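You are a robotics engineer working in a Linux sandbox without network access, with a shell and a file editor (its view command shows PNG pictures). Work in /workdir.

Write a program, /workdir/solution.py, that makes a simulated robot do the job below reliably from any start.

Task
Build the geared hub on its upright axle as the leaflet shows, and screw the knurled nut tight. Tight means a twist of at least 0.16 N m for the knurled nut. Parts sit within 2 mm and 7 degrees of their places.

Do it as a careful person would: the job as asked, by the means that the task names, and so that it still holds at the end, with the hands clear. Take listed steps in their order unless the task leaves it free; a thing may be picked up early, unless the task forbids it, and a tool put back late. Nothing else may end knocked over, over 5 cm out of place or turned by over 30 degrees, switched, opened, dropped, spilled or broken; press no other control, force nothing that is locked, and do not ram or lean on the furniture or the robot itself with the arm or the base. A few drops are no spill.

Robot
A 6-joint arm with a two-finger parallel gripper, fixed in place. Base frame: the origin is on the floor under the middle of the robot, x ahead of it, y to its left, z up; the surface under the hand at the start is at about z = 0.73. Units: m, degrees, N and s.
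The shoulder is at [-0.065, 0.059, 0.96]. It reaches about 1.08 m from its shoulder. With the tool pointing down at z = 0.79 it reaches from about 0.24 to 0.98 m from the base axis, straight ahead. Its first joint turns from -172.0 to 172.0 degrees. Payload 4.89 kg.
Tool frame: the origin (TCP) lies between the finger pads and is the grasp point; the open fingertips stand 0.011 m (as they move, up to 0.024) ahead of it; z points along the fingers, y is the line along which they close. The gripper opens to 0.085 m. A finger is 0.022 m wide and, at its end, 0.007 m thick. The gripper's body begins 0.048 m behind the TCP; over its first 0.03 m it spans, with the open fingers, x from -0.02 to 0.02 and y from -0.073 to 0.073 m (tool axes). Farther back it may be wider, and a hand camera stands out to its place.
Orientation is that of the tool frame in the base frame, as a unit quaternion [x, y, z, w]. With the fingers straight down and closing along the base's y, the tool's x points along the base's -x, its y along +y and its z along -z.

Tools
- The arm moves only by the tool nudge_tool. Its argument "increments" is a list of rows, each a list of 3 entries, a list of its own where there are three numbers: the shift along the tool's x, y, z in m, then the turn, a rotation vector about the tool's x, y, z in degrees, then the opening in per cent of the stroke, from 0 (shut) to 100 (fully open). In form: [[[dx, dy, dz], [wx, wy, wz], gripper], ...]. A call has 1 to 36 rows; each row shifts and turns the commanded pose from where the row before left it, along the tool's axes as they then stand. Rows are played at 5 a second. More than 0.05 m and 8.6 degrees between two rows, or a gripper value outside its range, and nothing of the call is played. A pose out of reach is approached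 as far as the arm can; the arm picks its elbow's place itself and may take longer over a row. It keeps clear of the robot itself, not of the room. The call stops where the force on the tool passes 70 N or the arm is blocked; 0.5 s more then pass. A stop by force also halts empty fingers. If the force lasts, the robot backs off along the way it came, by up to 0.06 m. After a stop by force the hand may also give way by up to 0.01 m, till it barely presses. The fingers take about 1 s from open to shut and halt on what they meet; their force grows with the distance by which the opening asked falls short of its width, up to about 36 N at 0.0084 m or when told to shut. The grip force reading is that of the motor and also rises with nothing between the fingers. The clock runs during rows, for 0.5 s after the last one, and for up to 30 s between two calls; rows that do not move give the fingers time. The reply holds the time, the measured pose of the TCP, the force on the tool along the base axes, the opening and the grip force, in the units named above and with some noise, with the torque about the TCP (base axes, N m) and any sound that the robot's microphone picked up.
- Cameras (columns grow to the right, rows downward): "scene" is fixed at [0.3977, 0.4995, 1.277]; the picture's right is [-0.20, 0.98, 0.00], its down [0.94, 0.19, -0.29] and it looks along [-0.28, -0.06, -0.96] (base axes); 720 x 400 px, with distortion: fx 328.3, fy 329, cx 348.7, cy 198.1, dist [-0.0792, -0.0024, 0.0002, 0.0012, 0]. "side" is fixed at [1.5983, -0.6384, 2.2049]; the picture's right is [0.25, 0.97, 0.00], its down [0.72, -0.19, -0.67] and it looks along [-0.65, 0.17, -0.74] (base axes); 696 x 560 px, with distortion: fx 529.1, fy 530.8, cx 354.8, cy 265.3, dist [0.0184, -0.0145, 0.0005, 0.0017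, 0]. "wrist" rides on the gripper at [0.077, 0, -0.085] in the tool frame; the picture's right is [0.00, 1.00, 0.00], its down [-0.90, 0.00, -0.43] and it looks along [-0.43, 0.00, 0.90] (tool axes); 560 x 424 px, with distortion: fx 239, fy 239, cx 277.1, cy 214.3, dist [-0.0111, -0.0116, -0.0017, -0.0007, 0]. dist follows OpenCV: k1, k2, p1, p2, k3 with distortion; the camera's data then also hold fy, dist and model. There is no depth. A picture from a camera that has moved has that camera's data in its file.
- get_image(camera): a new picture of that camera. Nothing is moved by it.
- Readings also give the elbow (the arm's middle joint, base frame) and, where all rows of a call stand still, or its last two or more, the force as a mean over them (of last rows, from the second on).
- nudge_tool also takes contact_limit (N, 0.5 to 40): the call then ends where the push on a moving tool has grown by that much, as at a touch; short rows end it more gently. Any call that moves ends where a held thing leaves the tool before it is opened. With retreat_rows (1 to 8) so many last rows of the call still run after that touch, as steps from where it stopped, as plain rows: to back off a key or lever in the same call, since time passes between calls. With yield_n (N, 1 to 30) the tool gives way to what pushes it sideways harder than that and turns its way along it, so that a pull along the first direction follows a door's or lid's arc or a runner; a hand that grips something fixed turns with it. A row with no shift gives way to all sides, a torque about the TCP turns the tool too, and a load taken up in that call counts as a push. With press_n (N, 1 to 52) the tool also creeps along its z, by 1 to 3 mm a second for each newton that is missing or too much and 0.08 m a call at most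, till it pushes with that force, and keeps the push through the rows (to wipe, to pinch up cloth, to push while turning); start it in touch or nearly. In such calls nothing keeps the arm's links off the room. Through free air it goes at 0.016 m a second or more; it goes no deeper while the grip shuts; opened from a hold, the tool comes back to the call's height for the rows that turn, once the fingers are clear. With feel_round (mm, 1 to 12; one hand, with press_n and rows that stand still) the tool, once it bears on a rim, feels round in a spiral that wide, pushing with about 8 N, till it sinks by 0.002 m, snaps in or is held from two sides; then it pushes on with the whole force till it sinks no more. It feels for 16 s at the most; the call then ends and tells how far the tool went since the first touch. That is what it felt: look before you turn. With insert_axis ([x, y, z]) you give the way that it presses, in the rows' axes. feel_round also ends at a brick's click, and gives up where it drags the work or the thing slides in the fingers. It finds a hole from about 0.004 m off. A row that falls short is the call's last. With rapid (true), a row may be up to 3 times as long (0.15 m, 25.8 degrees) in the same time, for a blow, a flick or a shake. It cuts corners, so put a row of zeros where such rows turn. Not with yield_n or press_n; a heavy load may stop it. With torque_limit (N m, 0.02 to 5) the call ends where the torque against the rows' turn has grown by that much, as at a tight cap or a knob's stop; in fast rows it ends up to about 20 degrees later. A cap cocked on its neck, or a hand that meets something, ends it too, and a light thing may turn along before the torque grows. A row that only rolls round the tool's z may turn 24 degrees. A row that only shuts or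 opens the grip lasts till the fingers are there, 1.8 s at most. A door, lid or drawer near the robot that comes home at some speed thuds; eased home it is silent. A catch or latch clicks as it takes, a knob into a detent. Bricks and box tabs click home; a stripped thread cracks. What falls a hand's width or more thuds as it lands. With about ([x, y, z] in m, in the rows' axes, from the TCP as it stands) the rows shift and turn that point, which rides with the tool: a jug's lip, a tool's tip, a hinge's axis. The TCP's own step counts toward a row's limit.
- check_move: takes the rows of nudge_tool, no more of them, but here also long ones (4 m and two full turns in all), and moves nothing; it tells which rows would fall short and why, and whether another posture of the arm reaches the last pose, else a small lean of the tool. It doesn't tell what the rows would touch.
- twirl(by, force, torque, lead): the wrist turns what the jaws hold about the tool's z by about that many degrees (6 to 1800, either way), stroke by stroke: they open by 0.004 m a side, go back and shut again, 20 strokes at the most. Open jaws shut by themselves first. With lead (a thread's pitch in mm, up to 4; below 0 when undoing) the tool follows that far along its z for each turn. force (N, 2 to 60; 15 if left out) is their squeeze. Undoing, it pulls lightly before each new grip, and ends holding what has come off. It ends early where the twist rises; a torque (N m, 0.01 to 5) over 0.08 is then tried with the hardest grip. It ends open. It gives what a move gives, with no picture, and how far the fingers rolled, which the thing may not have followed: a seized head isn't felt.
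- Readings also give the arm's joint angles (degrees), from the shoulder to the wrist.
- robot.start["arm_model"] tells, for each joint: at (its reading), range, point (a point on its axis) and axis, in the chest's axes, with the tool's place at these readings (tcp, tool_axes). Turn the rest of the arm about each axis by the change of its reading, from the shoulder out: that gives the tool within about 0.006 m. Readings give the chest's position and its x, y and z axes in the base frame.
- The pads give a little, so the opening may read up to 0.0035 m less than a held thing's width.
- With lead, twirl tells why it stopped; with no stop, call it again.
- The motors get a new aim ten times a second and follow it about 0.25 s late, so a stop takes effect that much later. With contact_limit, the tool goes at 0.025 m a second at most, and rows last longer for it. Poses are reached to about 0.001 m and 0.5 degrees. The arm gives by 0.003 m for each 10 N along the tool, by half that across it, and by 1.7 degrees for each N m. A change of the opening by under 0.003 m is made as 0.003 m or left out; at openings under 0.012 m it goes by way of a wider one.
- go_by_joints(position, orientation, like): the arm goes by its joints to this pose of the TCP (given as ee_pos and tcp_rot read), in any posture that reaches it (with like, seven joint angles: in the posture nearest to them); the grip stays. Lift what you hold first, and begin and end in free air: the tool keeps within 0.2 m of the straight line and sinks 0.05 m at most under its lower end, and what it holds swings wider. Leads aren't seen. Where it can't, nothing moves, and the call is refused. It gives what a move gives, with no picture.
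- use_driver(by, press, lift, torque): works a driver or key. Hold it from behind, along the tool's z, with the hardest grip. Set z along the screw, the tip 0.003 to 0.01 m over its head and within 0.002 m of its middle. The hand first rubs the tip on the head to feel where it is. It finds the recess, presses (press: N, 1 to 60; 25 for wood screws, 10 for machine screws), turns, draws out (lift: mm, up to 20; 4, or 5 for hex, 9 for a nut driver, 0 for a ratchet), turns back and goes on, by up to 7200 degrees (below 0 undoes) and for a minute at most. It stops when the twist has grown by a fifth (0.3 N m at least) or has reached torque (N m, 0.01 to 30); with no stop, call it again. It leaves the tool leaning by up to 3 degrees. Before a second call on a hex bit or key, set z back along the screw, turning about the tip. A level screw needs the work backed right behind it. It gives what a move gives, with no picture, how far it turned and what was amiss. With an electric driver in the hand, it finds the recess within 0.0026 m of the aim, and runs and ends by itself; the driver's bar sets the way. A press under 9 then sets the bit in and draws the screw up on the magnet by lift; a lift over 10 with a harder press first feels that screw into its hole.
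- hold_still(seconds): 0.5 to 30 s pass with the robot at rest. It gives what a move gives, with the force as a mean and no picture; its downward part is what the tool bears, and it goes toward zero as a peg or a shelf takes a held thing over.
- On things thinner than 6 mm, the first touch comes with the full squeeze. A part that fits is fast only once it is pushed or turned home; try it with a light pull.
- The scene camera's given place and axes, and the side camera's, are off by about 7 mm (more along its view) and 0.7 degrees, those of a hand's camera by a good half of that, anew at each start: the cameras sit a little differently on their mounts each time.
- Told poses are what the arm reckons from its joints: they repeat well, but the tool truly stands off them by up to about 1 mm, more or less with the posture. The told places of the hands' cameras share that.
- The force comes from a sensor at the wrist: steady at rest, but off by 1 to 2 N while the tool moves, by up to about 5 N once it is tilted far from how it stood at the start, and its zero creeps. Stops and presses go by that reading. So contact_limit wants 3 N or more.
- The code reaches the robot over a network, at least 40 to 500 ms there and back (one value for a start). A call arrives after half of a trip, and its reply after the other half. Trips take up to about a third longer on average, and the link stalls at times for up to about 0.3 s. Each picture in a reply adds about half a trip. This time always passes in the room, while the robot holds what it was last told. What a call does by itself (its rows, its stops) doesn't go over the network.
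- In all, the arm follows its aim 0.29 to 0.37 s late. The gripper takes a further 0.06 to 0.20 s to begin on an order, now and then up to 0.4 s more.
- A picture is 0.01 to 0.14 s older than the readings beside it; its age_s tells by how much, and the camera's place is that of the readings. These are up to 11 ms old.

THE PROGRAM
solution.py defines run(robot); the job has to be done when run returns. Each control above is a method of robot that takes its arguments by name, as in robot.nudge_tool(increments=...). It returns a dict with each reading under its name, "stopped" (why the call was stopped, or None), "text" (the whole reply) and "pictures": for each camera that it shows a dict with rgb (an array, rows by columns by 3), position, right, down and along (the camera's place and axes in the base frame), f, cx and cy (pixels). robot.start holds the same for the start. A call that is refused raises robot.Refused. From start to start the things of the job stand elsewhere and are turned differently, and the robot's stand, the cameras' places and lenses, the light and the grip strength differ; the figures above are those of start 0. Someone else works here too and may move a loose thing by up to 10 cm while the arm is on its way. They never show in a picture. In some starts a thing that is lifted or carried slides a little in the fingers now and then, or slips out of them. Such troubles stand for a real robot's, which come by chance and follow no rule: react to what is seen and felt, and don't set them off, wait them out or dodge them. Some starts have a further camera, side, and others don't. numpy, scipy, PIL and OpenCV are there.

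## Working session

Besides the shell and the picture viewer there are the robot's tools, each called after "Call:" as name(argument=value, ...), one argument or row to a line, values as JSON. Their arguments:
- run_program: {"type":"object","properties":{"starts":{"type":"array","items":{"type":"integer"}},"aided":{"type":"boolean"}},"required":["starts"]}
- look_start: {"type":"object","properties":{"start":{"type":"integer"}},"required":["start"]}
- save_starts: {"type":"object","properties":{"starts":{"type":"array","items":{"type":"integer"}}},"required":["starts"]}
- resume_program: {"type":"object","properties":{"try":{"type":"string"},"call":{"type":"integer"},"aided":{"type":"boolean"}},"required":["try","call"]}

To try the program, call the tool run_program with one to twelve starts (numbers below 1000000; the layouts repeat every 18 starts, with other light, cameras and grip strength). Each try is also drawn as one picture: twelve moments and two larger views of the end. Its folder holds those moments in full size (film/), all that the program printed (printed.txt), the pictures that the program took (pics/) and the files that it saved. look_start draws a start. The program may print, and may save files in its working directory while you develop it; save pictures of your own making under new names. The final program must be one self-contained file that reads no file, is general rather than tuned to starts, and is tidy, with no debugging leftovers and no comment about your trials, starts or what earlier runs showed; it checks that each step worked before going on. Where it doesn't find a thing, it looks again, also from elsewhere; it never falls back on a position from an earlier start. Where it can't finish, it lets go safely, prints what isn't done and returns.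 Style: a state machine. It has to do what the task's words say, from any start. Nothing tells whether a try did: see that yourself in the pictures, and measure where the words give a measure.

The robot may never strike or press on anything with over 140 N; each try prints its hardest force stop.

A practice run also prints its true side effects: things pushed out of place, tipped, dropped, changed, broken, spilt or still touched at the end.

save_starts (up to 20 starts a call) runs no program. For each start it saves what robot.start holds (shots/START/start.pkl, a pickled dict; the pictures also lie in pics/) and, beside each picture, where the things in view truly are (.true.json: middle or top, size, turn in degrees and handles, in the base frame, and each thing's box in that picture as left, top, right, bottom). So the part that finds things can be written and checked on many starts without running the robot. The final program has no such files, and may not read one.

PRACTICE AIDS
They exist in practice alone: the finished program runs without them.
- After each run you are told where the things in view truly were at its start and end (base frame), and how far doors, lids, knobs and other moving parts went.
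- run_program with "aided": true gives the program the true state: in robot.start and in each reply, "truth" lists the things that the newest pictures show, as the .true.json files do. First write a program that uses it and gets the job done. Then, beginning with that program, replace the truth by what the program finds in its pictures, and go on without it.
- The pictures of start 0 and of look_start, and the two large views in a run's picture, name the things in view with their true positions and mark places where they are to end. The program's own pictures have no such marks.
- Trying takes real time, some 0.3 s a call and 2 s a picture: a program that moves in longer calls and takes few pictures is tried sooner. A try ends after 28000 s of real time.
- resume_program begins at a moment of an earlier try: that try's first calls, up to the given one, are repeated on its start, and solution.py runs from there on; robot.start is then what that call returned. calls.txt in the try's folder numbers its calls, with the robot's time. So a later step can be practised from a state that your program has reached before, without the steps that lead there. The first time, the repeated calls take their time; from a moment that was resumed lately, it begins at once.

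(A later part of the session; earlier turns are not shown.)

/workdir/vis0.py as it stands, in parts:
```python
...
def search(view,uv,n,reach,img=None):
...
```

Call:
run_program(
  starts=[200,201,202,203,204,205,207],
  aided=true,
)

```text
start 200: the program ran to its end; ended at 1881 s after 1267 calls; force stops 0; side effects: none; picture: runs/038_start200/film.png
truly, at the start (base frame, m): red bearing middle [0.075, 0.595, 0.753], turned 0.0 degrees; planet cage middle [0.15, 0.588, 0.749], turned 126.0 degrees; planet pin middle [0.33, 0.585, 0.754], turned 0.0 degrees; planet gear middle [0.394, 0.637, 0.747], turned 50.0 degrees; planet pin middle [0.38, 0.585, 0.754], turned 0.0 degrees; planet gear middle [0.44, 0.616, 0.747], turned -14.0 degrees; planet gear middle [0.319, 0.733, 0.747], turned 99.0 degrees; planet gear middle [0.575, 0.612, 0.747], turned 129.0 degrees; cage plate middle [0.075, 0.685, 0.753], turned 0.0 degrees; gear ring middle [-0.009, 0.655, 0.754], turned -84.0 degrees; cross clutch middle [0.075, 0.78, 0.753], turned 0.0 degrees; hub shell middle [-0.071, 0.779, 0.769], turned -4.0 degrees; blue bearing middle [0.483, 0.557, 0.746], turned -90.0 degrees; dust cover middle [0.405, 0.74, 0.753], turned 0.0 degrees; axle sleeve middle [0.537, 0.667, 0.746], turned -58.0 degrees; knurled nut middle [0.532, 0.528, 0.742], turned 42.0 degrees
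truly, at the end (base frame, m): red bearing middle [0.205, 0.71, 0.771], turned 1.0 degrees; planet cage middle [0.206, 0.71, 0.782], turned 90.0 degrees; planet pin middle [0.206, 0.694, 0.793], turned 3.0 degrees; planet gear middle [0.394, 0.637, 0.747], turned 50.0 degrees; planet pin middle [0.222, 0.71, 0.793], turned -132.0 degrees; planet gear middle [0.44, 0.616, 0.747], turned -14.0 degrees; planet pin middle [0.291, 0.703, 0.744], turned -26.0 degrees; planet gear middle [0.319, 0.733, 0.747], turned 99.0 degrees; planet pin middle [0.261, 0.601, 0.754], turned -161.0 degrees; planet gear middle [0.575, 0.612, 0.747], turned 129.0 degrees; cage plate middle [0.075, 0.685, 0.753], turned 0.0 degrees; gear ring middle [-0.009, 0.655, 0.754], turned -84.0 degrees; cross clutch middle [0.075, 0.78, 0.753], turned 0.0 degrees; hub shell middle [-0.071, 0.779, 0.769], turned -4.0 degrees; blue bearing middle [0.483, 0.557, 0.746], turned -90.0 degrees; dust cover middle [0.405, 0.74, 0.753], turned 0.0 degrees
The red bearing is in place.
The planet cage is in place.
The planet pin slipped out of the fingers.
The planet pin slipped out of the fingers.
The planet pin slipped out of the fingers.
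The planet pin slipped out of the fingers.
The planet pin is in place.
The planet pin slipped out of the fingers.
The planet pin slipped out of the fingers.
The planet pin slipped out of the fingers.
The planet pin slipped out of the fingers.
The planet pin slipped out of the fingers.
The planet pin slipped out of the fingers.
The planet pin slipped out of the fingers.
The planet pin is in place.
Giving up: no progress in state SURVEY.
Not fitted: 2 x planet pin, 4 x planet gear, 1 x cage plate, 1 x gear ring, 1 x cross clutch, 1 x hub shell, 1 x blue bearing, 1 x dust cover, 1 x axle sleeve, 1 x knurled nut.
The nut is not tight.

start 201: the program ran to its end; ended at 1185 s after 813 calls; force stops 0; side effects: none; picture: runs/038_start201/film.png
truly, at the start (base frame, m): red bearing middle [0.075, 0.595, 0.753], turned 0.0 degrees; planet cage middle [-0.116, 0.582, 0.749], turned 87.0 degrees; planet gear middle [0.478, 0.844, 0.747], turned 119.0 degrees; planet gear middle [0.358, 0.677, 0.747], turned 34.0 degrees; planet gear middle [0.263, 0.553, 0.747], turned -5.0 degrees; planet gear middle [0.536, 0.663, 0.747], turned -44.0 degrees; cage plate middle [0.075, 0.685, 0.753], turned 0.0 degrees; gear ring middle [0.003, 0.608, 0.754], turned 29.0 degrees; cross clutch middle [0.075, 0.78, 0.753], turned 0.0 degrees; hub shell middle [-0.131, 0.709, 0.769], turned -19.0 degrees; blue bearing middle [0.453, 0.521, 0.734], turned -38.0 degrees; dust cover middle [0.405, 0.74, 0.753], turned 0.0 degrees; axle sleeve middle [0.539, 0.807, 0.746], turned 0.0 degrees; knurled nut middle [0.318, 0.834, 0.747], turned -96.0 degrees
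truly, at the end (base frame, m): red bearing middle [0.205, 0.71, 0.771], turned 1.0 degrees; planet cage middle [0.205, 0.71, 0.782], turned 94.0 degrees; planet pin middle [0.207, 0.694, 0.793], turned 5.0 degrees; planet gear middle [0.478, 0.844, 0.747], turned 119.0 degrees; planet pin middle [0.221, 0.712, 0.793], turned -31.0 degrees; planet gear middle [0.358, 0.677, 0.747], turned 34.0 degrees; planet gear middle [0.263, 0.553, 0.747], turned -5.0 degrees; planet pin middle [0.234, 0.718, 0.768], turned -68.0 degrees; planet gear middle [0.536, 0.663, 0.747], turned -44.0 degrees; cage plate middle [0.075, 0.685, 0.753], turned 0.0 degrees; gear ring middle [-0.029, 0.68, 0.754], turned 25.0 degrees; cross clutch middle [0.075, 0.78, 0.753], turned 0.0 degrees; hub shell middle [-0.131, 0.709, 0.769], turned -19.0 degrees; blue bearing middle [0.453, 0.521, 0.734], turned -38.0 degrees; dust cover middle [0.405, 0.74, 0.753], turned 0.0 degrees; axle sleeve middle [0.539, 0.807, 0.746], turned 0.0 degrees
The red bearing is in place.
The planet cage is in place.
The planet pin slipped out of the fingers.
The planet pin is in place.
The planet pin slipped out of the fingers.
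The planet pin is in place.
The planet pin slipped out of the fingers.
The planet pin slipped out of the fingers.
The planet pin slipped out of the fingers.
The planet pin is in place.
Giving up: no progress in state SURVEY.
Not fitted: 1 x planet pin, 4 x planet gear, 1 x cage plate, 1 x gear ring, 1 x cross clutch, 1 x hub shell, 1 x blue bearing, 1 x dust cover, 1 x axle sleeve, 1 x knurled nut.
The nut is not tight.

start 202: the program ran to its end; ended at 1922 s after 1278 calls; force stops 0; side effects: none; picture: runs/038_start202/film.png
truly, at the start (base frame, m): red bearing middle [0.025, 0.595, 0.753], turned 0.0 degrees; planet cage middle [-0.091, 0.524, 0.745], turned 42.0 degrees; planet pin middle [0.28, 0.585, 0.754], turned 0.0 degrees; planet gear middle [0.111, 0.548, 0.747], turned -53.0 degrees; planet pin middle [0.33, 0.585, 0.754], turned 0.0 degrees; planet gear middle [0.389, 0.626, 0.747], turned 82.0 degrees; planet pin middle [0.38, 0.585, 0.754], turned 0.0 degrees; planet gear middle [0.404, 0.838, 0.747], turned 30.0 degrees; planet gear middle [0.452, 0.775, 0.747], turned 24.0 degrees; cage plate middle [0.025, 0.685, 0.753], turned 0.0 degrees; gear ring middle [-0.05, 0.743, 0.754], turned 85.0 degrees; cross clutch middle [0.025, 0.78, 0.753], turned 0.0 degrees; hub shell middle [-0.151, 0.709, 0.769], turned 47.0 degrees; blue bearing middle [0.148, 0.799, 0.746], turned -86.0 degrees; dust cover middle [0.355, 0.74, 0.753], turned 0.0 degrees; axle sleeve middle [0.501, 0.654, 0.746], turned 58.0 degrees
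truly, at the end (base frame, m): red bearing middle [0.155, 0.71, 0.771], turned 0.0 degrees; planet cage middle [0.156, 0.71, 0.782], turned 91.0 degrees; planet pin middle [0.143, 0.675, 0.758], turned 73.0 degrees; planet gear middle [0.111, 0.548, 0.747], turned -53.0 degrees; planet pin middle [0.186, 0.704, 0.758], turned 112.0 degrees; planet gear middle [0.389, 0.626, 0.747], turned 82.0 degrees; planet pin middle [0.156, 0.694, 0.793], turned 31.0 degrees; planet gear middle [0.404, 0.838, 0.747], turned 30.0 degrees; planet pin middle [0.172, 0.71, 0.793], turned -4.0 degrees; planet gear middle [0.452, 0.775, 0.747], turned 24.0 degrees; cage plate middle [0.025, 0.685, 0.753], turned 0.0 degrees; gear ring middle [-0.05, 0.743, 0.754], turned 85.0 degrees; cross clutch middle [0.025, 0.78, 0.753], turned 0.0 degrees; hub shell middle [-0.151, 0.709, 0.769], turned 47.0 degrees; blue bearing middle [0.148, 0.799, 0.746], turned -86.0 degrees; dust cover middle [0.355, 0.74, 0.753], turned 0.0 degrees
The red bearing is in place.
The planet cage is in place.
The planet pin slipped out of the fingers.
The planet pin slipped out of the fingers.
The planet pin slipped out of the fingers.
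The planet pin slipped out of the fingers.
The planet pin slipped out of the fingers.
The planet pin slipped out of the fingers.
The planet pin slipped out of the fingers.
The planet pin slipped out of the fingers.
The planet pin slipped out of the fingers.
The planet pin slipped out of the fingers.
The planet pin is in place.
The planet pin slipped out of the fingers.
The planet pin is in place.
Giving up: no progress in state SURVEY.
Not fitted: 2 x planet pin, 4 x planet gear, 1 x cage plate, 1 x gear ring, 1 x cross clutch, 1 x hub shell, 1 x blue bearing, 1 x dust cover, 1 x axle sleeve, 1 x knurled nut.
The nut is not tight.

start 203: the program ran to its end; ended at 1872 s after 1197 calls; force stops 0; side effects: none; picture: runs/038_start203/film.png
truly, at the start (base frame, m): red bearing middle [0.075, 0.595, 0.753], turned 0.0 degrees; planet cage middle [-0.018, 0.53, 0.747], turned 107.0 degrees; planet gear middle [0.417, 0.562, 0.747], turned 96.0 degrees; planet gear middle [0.309, 0.525, 0.735], turned -60.0 degrees; planet gear middle [0.268, 0.786, 0.747], turned 105.0 degrees; planet gear middle [0.592, 0.632, 0.747], turned 52.0 degrees; cage plate middle [0.075, 0.685, 0.753], turned 0.0 degrees; gear ring middle [-0.209, 0.701, 0.75], turned 177.0 degrees; cross clutch middle [0.075, 0.78, 0.753], turned 0.0 degrees; hub shell middle [-0.068, 0.732, 0.769], turned -63.0 degrees; blue bearing middle [0.346, 0.827, 0.746], turned -22.0 degrees; dust cover middle [0.405, 0.74, 0.753], turned 0.0 degrees; axle sleeve middle [0.578, 0.582, 0.746], turned 138.0 degrees; knurled nut middle [0.214, 0.593, 0.747], turned -142.0 degrees; hub axle middle [0.205, 0.71, 0.799], turned 0.0 degrees; hub gear parts board middle [0.205, 0.69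, 0.741], turned 0.0 degrees
truly, at the end (base frame, m): red bearing middle [0.205, 0.71, 0.771], turned 0.0 degrees; planet cage middle [0.206, 0.71, 0.782], turned 89.0 degrees; planet pin middle [0.222, 0.71, 0.793], turned 72.0 degrees; planet gear middle [0.417, 0.562, 0.747], turned 96.0 degrees; planet pin middle [0.205, 0.694, 0.793], turned -19.0 degrees; planet gear middle [0.309, 0.525, 0.735], turned -60.0 degrees; planet pin middle [0.194, 0.711, 0.797], turned -102.0 degrees; planet gear middle [0.268, 0.786, 0.747], turned 105.0 degrees; planet gear middle [0.592, 0.632, 0.747], turned 52.0 degrees; cage plate middle [0.075, 0.685, 0.753], turned 0.0 degrees; gear ring middle [-0.209, 0.701, 0.75], turned 177.0 degrees; cross clutch middle [0.075, 0.78, 0.753], turned 0.0 degrees; hub shell middle [-0.068, 0.732, 0.769], turned -63.0 degrees; blue bearing middle [0.346, 0.827, 0.746], turned -22.0 degrees; dust cover middle [0.405, 0.74, 0.753], turned 0.0 degrees; axle sleeve middle [0.578, 0.582, 0.746], turned 138.0 degrees
The red bearing is in place.
The planet cage is in place.
The planet pin slipped out of the fingers.
The planet pin slipped out of the fingers.
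The planet pin is in place.
The planet pin slipped out of the fingers.
The planet pin slipped out of the fingers.
The planet pin slipped out of the fingers.
The planet pin slipped out of the fingers.
The planet pin slipped out of the fingers.
The planet pin slipped out of the fingers.
The planet pin slipped out of the fingers.
The planet pin slipped out of the fingers.
The planet pin is in place.
The planet pin slipped out of the fingers.
The planet pin is in place.
The planet pin slipped out of the fingers.
The planet pin slipped out of the fingers.
Giving up: no progress in state SURVEY.
Not fitted: 1 x planet pin, 4 x planet gear, 1 x cage plate, 1 x gear ring, 1 x cross clutch, 1 x hub shell, 1 x blue bearing, 1 x dust cover, 1 x axle sleeve, 1 x knurled nut.
The nut is not tight.

start 204: the program ran to its end; ended at 1087 s after 797 calls; force stops 0; side effects: none; picture: runs/038_start204/film.png
truly, at the start (base frame, m): red bearing middle [0.125, 0.545, 0.753], turned 0.0 degrees; planet cage middle [-0.049, 0.597, 0.749], turned 45.0 degrees; planet pin middle [0.38, 0.535, 0.754], turned 0.0 degrees; planet gear middle [0.484, 0.754, 0.747], turned -56.0 degrees; planet pin middle [0.43, 0.535, 0.754], turned 0.0 degrees; planet gear middle [0.486, 0.61, 0.747], turned -77.0 degrees; planet pin middle [0.48, 0.535, 0.754], turned 0.0 degrees; planet gear middle [0.268, 0.486, 0.747], turned 118.0 degrees; planet pin middle [0.53, 0.535, 0.754], turned 0.0 degrees; planet gear middle [0.63, 0.65, 0.747], turned -180.0 degrees; cage plate middle [0.125, 0.635, 0.753], turned 0.0 degrees; gear ring middle [0.091, 0.477, 0.752], turned 98.0 degrees; cross clutch middle [0.125, 0.73, 0.753], turned 0.0 degrees; hub shell middle [-0.12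, 0.743, 0.769], turned -178.0 degrees; blue bearing middle [0.366, 0.474, 0.74], turned 65.0 degrees; dust cover middle [0.455, 0.69, 0.753], turned 0.0 degrees
truly, at the end (base frame, m): red bearing middle [0.255, 0.66, 0.771], turned 1.0 degrees; planet cage middle [0.255, 0.66, 0.782], turned 91.0 degrees; planet pin middle [0.154, 0.635, 0.744], turned -28.0 degrees; planet gear middle [0.484, 0.754, 0.747], turned -56.0 degrees; planet pin middle [0.271, 0.66, 0.793], turned 91.0 degrees; planet gear middle [0.486, 0.61, 0.747], turned -77.0 degrees; planet pin middle [0.258, 0.621, 0.758], turned -49.0 degrees; planet gear middle [0.268, 0.486, 0.747], turned 118.0 degrees; planet pin middle [0.255, 0.644, 0.793], turned 0.0 degrees; planet gear middle [0.63, 0.65, 0.747], turned -180.0 degrees; cage plate middle [0.125, 0.635, 0.753], turned 0.0 degrees; gear ring middle [0.091, 0.477, 0.752], turned 98.0 degrees; cross clutch middle [0.125, 0.73, 0.753], turned 0.0 degrees; hub shell middle [-0.12, 0.743, 0.769], turned -178.0 degrees; blue bearing middle [0.366, 0.474, 0.74], turned 65.0 degrees; dust cover middle [0.455, 0.69, 0.753], turned 0.0 degrees
The red bearing is in place.
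The planet cage is in place.
The planet pin slipped out of the fingers.
The planet pin slipped out of the fingers.
The planet pin is in place.
The planet pin slipped out of the fingers.
The planet pin is in place.
The planet pin slipped out of the fingers.
The planet pin slipped out of the fingers.
Giving up: no progress in state SURVEY.
Not fitted: 2 x planet pin, 4 x planet gear, 1 x cage plate, 1 x gear ring, 1 x cross clutch, 1 x hub shell, 1 x blue bearing, 1 x dust cover, 1 x axle sleeve, 1 x knurled nut.
The nut is not tight.

start 205: the program ran to its end; ended at 1301 s after 916 calls; force stops 0; side effects: none; picture: runs/038_start205/film.png
truly, at the start (base frame, m): red bearing middle [0.125, 0.545, 0.753], turned 0.0 degrees; planet cage middle [0.032, 0.581, 0.749], turned 136.0 degrees; planet gear middle [0.342, 0.503, 0.747], turned -17.0 degrees; planet gear middle [0.396, 0.731, 0.747], turned 127.0 degrees; planet gear middle [0.583, 0.554, 0.747], turned -68.0 degrees; cage plate middle [0.125, 0.635, 0.753], turned 0.0 degrees; gear ring middle [0.27, 0.511, 0.754], turned -151.0 degrees; cross clutch middle [0.125, 0.73, 0.753], turned 0.0 degrees; hub shell middle [-0.084, 0.645, 0.769], turned 146.0 degrees; blue bearing middle [0.432, 0.622, 0.746], turned -87.0 degrees; dust cover middle [0.455, 0.69, 0.753], turned 0.0 degrees; axle sleeve middle [0.61, 0.712, 0.746], turned -69.0 degrees; knurled nut middle [0.459, 0.495, 0.747], turned -6.0 degrees; rim plug middle [-0.226, 0.517, 0.752], turned 0.0 degrees; blue nipple driver middle [-0.24, 0.658, 0.796], turned 0.0 degrees; rim plug middle [-0.226, 0.553, 0.752], turned 0.0 degrees
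truly, at the end (base frame, m): red bearing middle [0.256, 0.66, 0.771], turned -1.0 degrees; planet cage middle [0.256, 0.66, 0.782], turned 90.0 degrees; planet pin middle [0.284, 0.647, 0.768], turned 78.0 degrees; planet gear middle [0.342, 0.503, 0.747], turned -17.0 degrees; planet gear middle [0.371, 0.774, 0.747], turned 17.0 degrees; planet pin middle [0.271, 0.66, 0.793], turned 105.0 degrees; planet gear middle [0.396, 0.731, 0.747], turned 127.0 degrees; planet pin middle [0.256, 0.644, 0.793], turned 1.0 degrees; planet gear middle [0.583, 0.554, 0.747], turned -68.0 degrees; cage plate middle [0.125, 0.635, 0.753], turned 0.0 degrees; gear ring middle [0.27, 0.511, 0.754], turned -151.0 degrees; cross clutch middle [0.125, 0.73, 0.753], turned 0.0 degrees; hub shell middle [-0.084, 0.645, 0.769], turned 146.0 degrees; blue bearing middle [0.432, 0.622, 0.746], turned -87.0 degrees; dust cover middle [0.455, 0.69, 0.753], turned 0.0 degrees; axle sleeve middle [0.61, 0.712, 0.746], turned -69.0 degrees
The red bearing is in place.
The planet cage is in place.
The planet pin is in place.
The planet pin slipped out of the fingers.
The planet pin slipped out of the fingers.
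The planet pin slipped out of the fingers.
The planet pin slipped out of the fingers.
The planet pin is in place.
The planet pin slipped out of the fingers.
The planet pin slipped out of the fingers.
The planet pin is in place.
Giving up: no progress in state SURVEY.
Not fitted: 1 x planet pin, 4 x planet gear, 1 x cage plate, 1 x gear ring, 1 x cross clutch, 1 x hub shell, 1 x blue bearing, 1 x dust cover, 1 x axle sleeve, 1 x knurled nut.
The nut is not tight.

start 207: the program ran to its end; ended at 1586 s after 1084 calls; force stops 0; side effects: none; picture: runs/038_start207/film.png
truly, at the start (base frame, m): red bearing middle [0.438, 0.474, 0.753], turned -45.0 degrees; planet cage middle [0.363, 0.498, 0.749], turned -140.0 degrees; planet pin middle [0.612, 0.286, 0.754], turned -45.0 degrees; planet gear middle [0.721, 0.539, 0.747], turned -153.0 degrees; planet gear middle [0.769, 0.445, 0.747], turned -152.0 degrees; planet gear middle [0.478, 0.338, 0.738], turned 135.0 degrees; planet gear middle [0.786, 0.13, 0.747], turned 91.0 degrees; cage plate middle [0.502, 0.537, 0.753], turned -45.0 degrees; gear ring middle [0.404, 0.407, 0.75], turned -73.0 degrees; cross clutch middle [0.569, 0.605, 0.753], turned -45.0 degrees; hub shell middle [0.399, 0.762, 0.769], turned -135.0 degrees; blue bearing middle [0.838, 0.38, 0.746], turned 6.0 degrees; dust cover middle [0.774, 0.343, 0.753], turned -45.0 degrees; axle sleeve middle [0.809, 0.157, 0.746], turned -115.0 degrees; knurled nut middle [0.672, 0.273, 0.747], turned -50.0 degrees
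truly, at the end (base frame, m): red bearing middle [0.612, 0.463, 0.771], turned -45.0 degrees; planet cage middle [0.612, 0.463, 0.782], turned -134.0 degrees; planet pin middle [0.539, 0.424, 0.754], turned -116.0 degrees; planet gear middle [0.721, 0.539, 0.747], turned -153.0 degrees; planet pin middle [0.624, 0.452, 0.793], turned 40.0 degrees; planet gear middle [0.769, 0.446, 0.747], turned -152.0 degrees; planet pin middle [0.694, 0.203, 0.744], turned 167.0 degrees; planet gear middle [0.478, 0.338, 0.738], turned 135.0 degrees; planet pin middle [0.601, 0.452, 0.793], turned -44.0 degrees; planet gear middle [0.786, 0.13, 0.747], turned 91.0 degrees; cage plate middle [0.502, 0.537, 0.753], turned -45.0 degrees; gear ring middle [0.404, 0.407, 0.75], turned -73.0 degrees; cross clutch middle [0.569, 0.605, 0.753], turned -45.0 degrees; hub shell middle [0.399, 0.762, 0.769], turned -135.0 degrees; blue bearing middle [0.838, 0.38, 0.746], turned 6.0 degrees; dust cover middle [0.774, 0.343, 0.753], turned -45.0 degrees
The red bearing is in place.
The planet cage is in place.
The planet pin is in place.
The planet pin slipped out of the fingers.
The planet pin slipped out of the fingers.
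The planet pin slipped out of the fingers.
The planet pin slipped out of the fingers.
The planet pin slipped out of the fingers.
The planet pin slipped out of the fingers.
The planet pin slipped out of the fingers.
The planet pin slipped out of the fingers.
The planet pin slipped out of the fingers.
The planet pin slipped out of the fingers.
The planet pin slipped out of the fingers.
The planet pin is in place.
Giving up: no progress in state SURVEY.
Not fitted: 2 x planet pin, 4 x planet gear, 1 x cage plate, 1 x gear ring, 1 x cross clutch, 1 x hub shell, 1 x blue bearing, 1 x dust cover, 1 x axle sleeve, 1 x knurled nut.
The nut is not tight.
```

```bash
cd /workdir && cp clean_v1.py solution.py; for d in runs/038_*; do echo $d $(grep -c "RESULT ok" $d/log.txt) $(grep -c "forced drop" $d/log.txt) $(grep -c "is in place" $d/printed.txt); done
```

```text
runs/038_start200 9 9 4
runs/038_start201 5 5 5
runs/038_start202 11 11 4
runs/038_start203 10 11 5
runs/038_start204 3 4 4
runs/038_start205 6 6 5
runs/038_start207 11 11 4
```

```bash
cd /workdir; cat > t_p4.py <<'E'
import re,sys,glob
for f in sorted(glob.glob(f'runs/{sys.argv[1]}*/log.txt')):
    txt=open(f).read()
    if 'FINISH' not in txt: continue
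    last=txt.rsplit('VERIFY step',1)[-1] if 'RESULT' not in txt.rsplit('VERIFY step',1)[-1] else txt.rsplit('RESULT',1)[-1]
    print('==',f[5:-8]); L=[l for l in last.split('\n') if not l.startswith('      view') and 'cpu' not in l and not ('loose' in l and 'pin' not in l)]
    out=[]
    for i,l in enumerate(L):
        if 'located' in l:
            nxt=L[i+2] if i+2<len(L) else ''
            m=re.search(r'(\[.*?\]) lean (\S+) spin \S+ score (\S+) way (\S+) .*?(TRUE.*|$)',l)
            w=[re.search(r' w(\S+)',x)[1] for x in L[i+2:i+16] if x.startswith('      #')]
            out.append('  loc %s l%s s%s way%s %s %s %s'%(m[1],m[2],m[3],m[4],m[5][:42],'NOGRIP' if not nxt.startswith('      #') else 'w='+min(w,key=float),L[i+1].split()[-1]))
        if l.startswith('  loose'): out.append('  ls '+' '.join(l.split()[3:8:1]+l.split()[-1:]))
    print('\n'.join(out[:int(sys.argv[2])]))
E
python t_p4.py 038 11; cat t_slip.py | head -20
```

```text
== 038_start200
  loc [309.18, -180.83, -9.55] l90.0 s0.46 way-31  NOGRIP 984
  ls [56.6, -108.68, 12.0] lean 0.0 0.25
  ls [344.29, -177.19, -9.55] lean 90.0 0.29
  loc [341.58, -182.29, -9.55] l90.0 s0.61 way36  NOGRIP 1002
  ls [56.6, -108.68, 12.0] lean 0.0 0.25
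  ls [341.28, -182.41, -9.55] lean 90.0 0.50
  loc [346.14, -180.31, -9.56] l90.0 s0.39 way32 TRUE [55.5, -110.3, 12.3] tilt 180 yaw -16 NOGRIP 1020
  ls [-275.68, 68.65, 27.5] lean 0.0 0.82
  ls [279.01, -152.14, 4.0] lean 0.0 0.91
  ls [-213.63, -54.58, 12.0] lean 0.0 0.88
  ls [-129.69, -25.0, 11.5] lean 0.0 0.85
== 038_start201
  loc [28.86, 8.36, 25.17] l0.0 s0.68 way105 TRUE [29.6, 8.3, 26.0] tilt 180 yaw -68 NOGRIP 554
  ls [29.22, 8.92, 25.0] lean 0.0 0.57
  loc [28.51, 8.32, 25.14] l0.0 s0.61 way132 TRUE [29.6, 8.3, 26.0] tilt 180 yaw -68 NOGRIP 572
  ls [29.52, 9.27, 25.0] lean 0.0 0.48
  ls [-336.35, -0.42, 27.5] lean 0.0 0.85
  ls [247.4, -189.1, -8.0] lean 0.0 0.88
  ls [-234.53, -29.57, 12.0] lean 0.0 0.88
  ls [-130.05, -25.23, 11.5] lean 0.0 0.88
  ls [199.68, 29.26, 11.0] lean 0.0 0.84
  ls [112.5, 123.48, 5.0] lean 0.0 0.84
  ls [333.17, 96.47, 4.5] lean 0.0 0.85
== 038_start202
  loc [31.71, -6.07, 15.44] l90.0 s0.84 way29 TRUE [31.0, -4.8, 17.1] tilt 90 yaw 112 NOGRIP 983
  ls [-12.59, -35.02, 15.45] lean 90.0 0.44
  ls [31.47, -5.65, 15.45] lean 90.0 0.60
  loc [30.84, -7.23, 15.43] l90.0 s0.74 way23 TRUE [31.0, -4.8, 17.1] tilt 90 yaw 112 NOGRIP 1001
  ls [-12.59, -35.02, 15.45] lean 90.0 0.44
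  ls [31.66, -5.72, 15.45] lean 90.0 0.64
  loc [-12.98, -35.68, 15.47] l90.0 s0.53 way-18 TRUE [-12.1, -33.8, 17.1] tilt 90 yaw 73 NOGRIP 1025
  ls [-306.14, -0.59, 27.5] lean 0.0 0.80
  ls [-6.91, 89.35, 4.0] lean 0.0 0.93
  ls [-205.12, 33.34, 12.0] lean 0.0 0.85
  ls [-129.48, -24.82, 11.5] lean 0.0 0.88
== 038_start203
  ls [-272.4, 21.93, 27.5] lean 0.0 0.82
  ls [141.19, 117.07, 4.0] lean 0.0 0.94
  ls [-412.82, -8.54, 7.68] lean 21.6 0.62
  ls [-129.82, -25.06, 11.5] lean 0.0 0.89
  ls [199.85, 29.98, 11.0] lean 0.0 0.82
  ls [9.24, -116.56, 5.0] lean 0.0 0.91
  ls [373.31, -127.47, 4.5] lean 0.0 0.87
  ls [-130.01, 70.15, 11.5] lean 0.0 0.71
  ls [63.07, 76.33, 5.0] lean 0.0 0.74
  ls [212.17, -147.85, 5.0] lean 0.0 0.74
  ls [386.83, -77.54, 5.0] lean 0.0 0.73
== 038_start204
  ls [2.08, -38.76, 15.45] lean 90.0 0.52
  ls [115.25, 159.59, -9.55] lean 90.0 0.64
  loc [101.85, 163.18, -9.57] l90.0 s0.45 way2  NOGRIP 526
  ls [2.08, -38.76, 15.45] lean 90.0 0.52
  loc [3.3, -39.32, 15.51] l90.0 s0.61 way44 TRUE [3.6, -38.1, 16.0] tilt 90 yaw -49 NOGRIP 544
  ls [-373.76, 84.16, 27.5] lean 0.0 0.81
  ls [111.02, -185.85, -2.83] lean 27.6 0.81
  ls [-163.88, -183.06, 10.08] lean 23.4 0.66
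  ls [-129.85, -25.06, 11.5] lean 0.0 0.88
  ls [200.13, 29.67, 11.0] lean 0.0 0.85
  ls [49.24, 99.9, 5.0] lean 0.0 0.92
== 038_start205
  loc [28.2, -12.43, 25.13] l0.0 s0.54 way76 TRUE [28.6, -13.5, 25.8] tilt 0 yaw 78 NOGRIP 645
  ls [28.61, -12.76, 25.0] lean 0.0 0.55
  loc [28.46, -12.85, 25.2] l0.1 s0.61 way128 TRUE [28.6, -13.5, 25.8] tilt 0 yaw 78 NOGRIP 663
  ls [28.58, -12.7, 25.0] lean 0.0 0.61
  loc [28.55, -12.56, 25.16] l0.0 s0.50 way139 TRUE [28.6, -13.5, 25.8] tilt 0 yaw 78 NOGRIP 681
  ls [-338.41, -15.52, 27.5] lean 0.0 0.78
  ls [177.06, -37.92, 4.0] lean 0.0 0.77
  ls [15.55, -148.77, 12.0] lean 0.0 0.74
  ls [-129.78, -24.81, 11.5] lean 0.0 0.88
  ls [200.15, 29.75, 11.0] lean 0.0 0.85
  ls [204.38, -164.23, 5.0] lean 0.0 0.85
== 038_start207
  ls [21.69, -157.28, 12.0] lean 0.0 0.25
  ls [-23.66, -78.65, 12.0] lean 0.0 0.23
  ls [-23.66, -78.65, 12.0] lean 0.0 0.23
  ls [-34.89, -162.36, 12.0] lean 0.0 0.30
  ls [-361.16, 62.02, 27.5] lean 0.0 0.74
  ls [219.05, 101.45, 4.0] lean 0.0 0.92
  ls [-107.17, -186.89, 6.92] lean 21.5 0.60
  ls [-129.65, -25.05, 11.5] lean 0.0 0.88
  ls [200.05, 29.72, 11.0] lean 0.0 0.81
  ls [177.18, -91.5, 5.0] lean 0.0 0.88
  ls [356.22, -76.7, 4.5] lean 0.0 0.85
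import sys,re,glob,numpy as np
for f in sorted(sum([glob.glob(f'runs/{a}*/log.txt') for a in sys.argv[1:]],[])):
    L=open(f).read().split('\n'); pick=None
    for i,l in enumerate(L):
        if l.startswith('  located'): pick=eval(re.search(r'\[.*?\]',l)[0])
        if l.startswith('AFTER_DROP') and not any('forced' in x for x in L[i-3:i]):
            prev=[x for x in L[:i] if x.startswith('      #')][-3:]; st=[x.split()[0] for x in L[:i] if re.match('[A-Z]',x)][-1]
            t=next((x for x in L[i:] if 'truth' in x or '  over' in x),''); m=re.search(r'TRUE (\[.*?\]) tilt (\S+)',t)
            p=eval(re.search(r'\[.*?\]',prev[-1])[0]); row=re.search(r'r(\d+) .*row (\d+)',prev[-1])
            print(f[5:-8],l.split()[4],st,'pick',np.round(pick[:2]),'stop',np.round(p),'rows',row and row.groups(),'land',m and (np.round(eval(m[1])).tolist(),m[2]))
```

```bash
cd /workdir && ls && wc -l src/*.py solution.py clean_v1.py && cmp solution.py clean_v1.py && echo same
```

```text
build.sh
cal.pkl
cal0.py
cal7.npy
clean_v1.py
data
det.pkl
dev.py
e1.py
ed.py
firsts.py
hub.py
leaf.png
leafA.png
leafB.png
lg.sh
lib0.py
lib1.py
log.txt
m0.png
m1.png
m2.png
mkres.py
p.out
p1.out
p2.out
pA.png
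pB.png
pC.png
pics
ref.pkl
runs
shots
show1.py
solution.py
src
src_bak1
start0
stop.py
stopn.py
stress.py
stress2.py
stress3.py
stress4.py
t.png
t_c.py
t_cal.py
t_cl.py
t_col.py
t_cv.py
t_dbg.py
t_det.py
t_det2.py
t_ends.py
t_f.py
t_f2.py
t_g.py
t_g3.py
t_gear.py
t_gear2.py
t_h.py
t_hough.py
t_job.py
t_loc.py
t_ly.py
t_mv.py
t_n.py
t_ov.py
t_p.py
t_p4.py
t_prof.py
t_prof2.py
t_r.py
t_ref.py
t_s.py
t_sl.py
t_slip.py
t_sur.py
t_trk.py
t_tum.py
t_v.py
t_ver.py
tl.py
util.py
vis0.py
w0.png
w1.png
xA.py
x_pos.py
   136 src/a_geometry.py
   133 src/b_view.py
    90 src/c_fixture.py
   151 src/d_parts.py
   326 src/e_search.py
   172 src/f_arm.py
   141 src/g_plan.py
   456 src/h_job.py
  1605 solution.py
  1605 clean_v1.py
  4815 total
same
```

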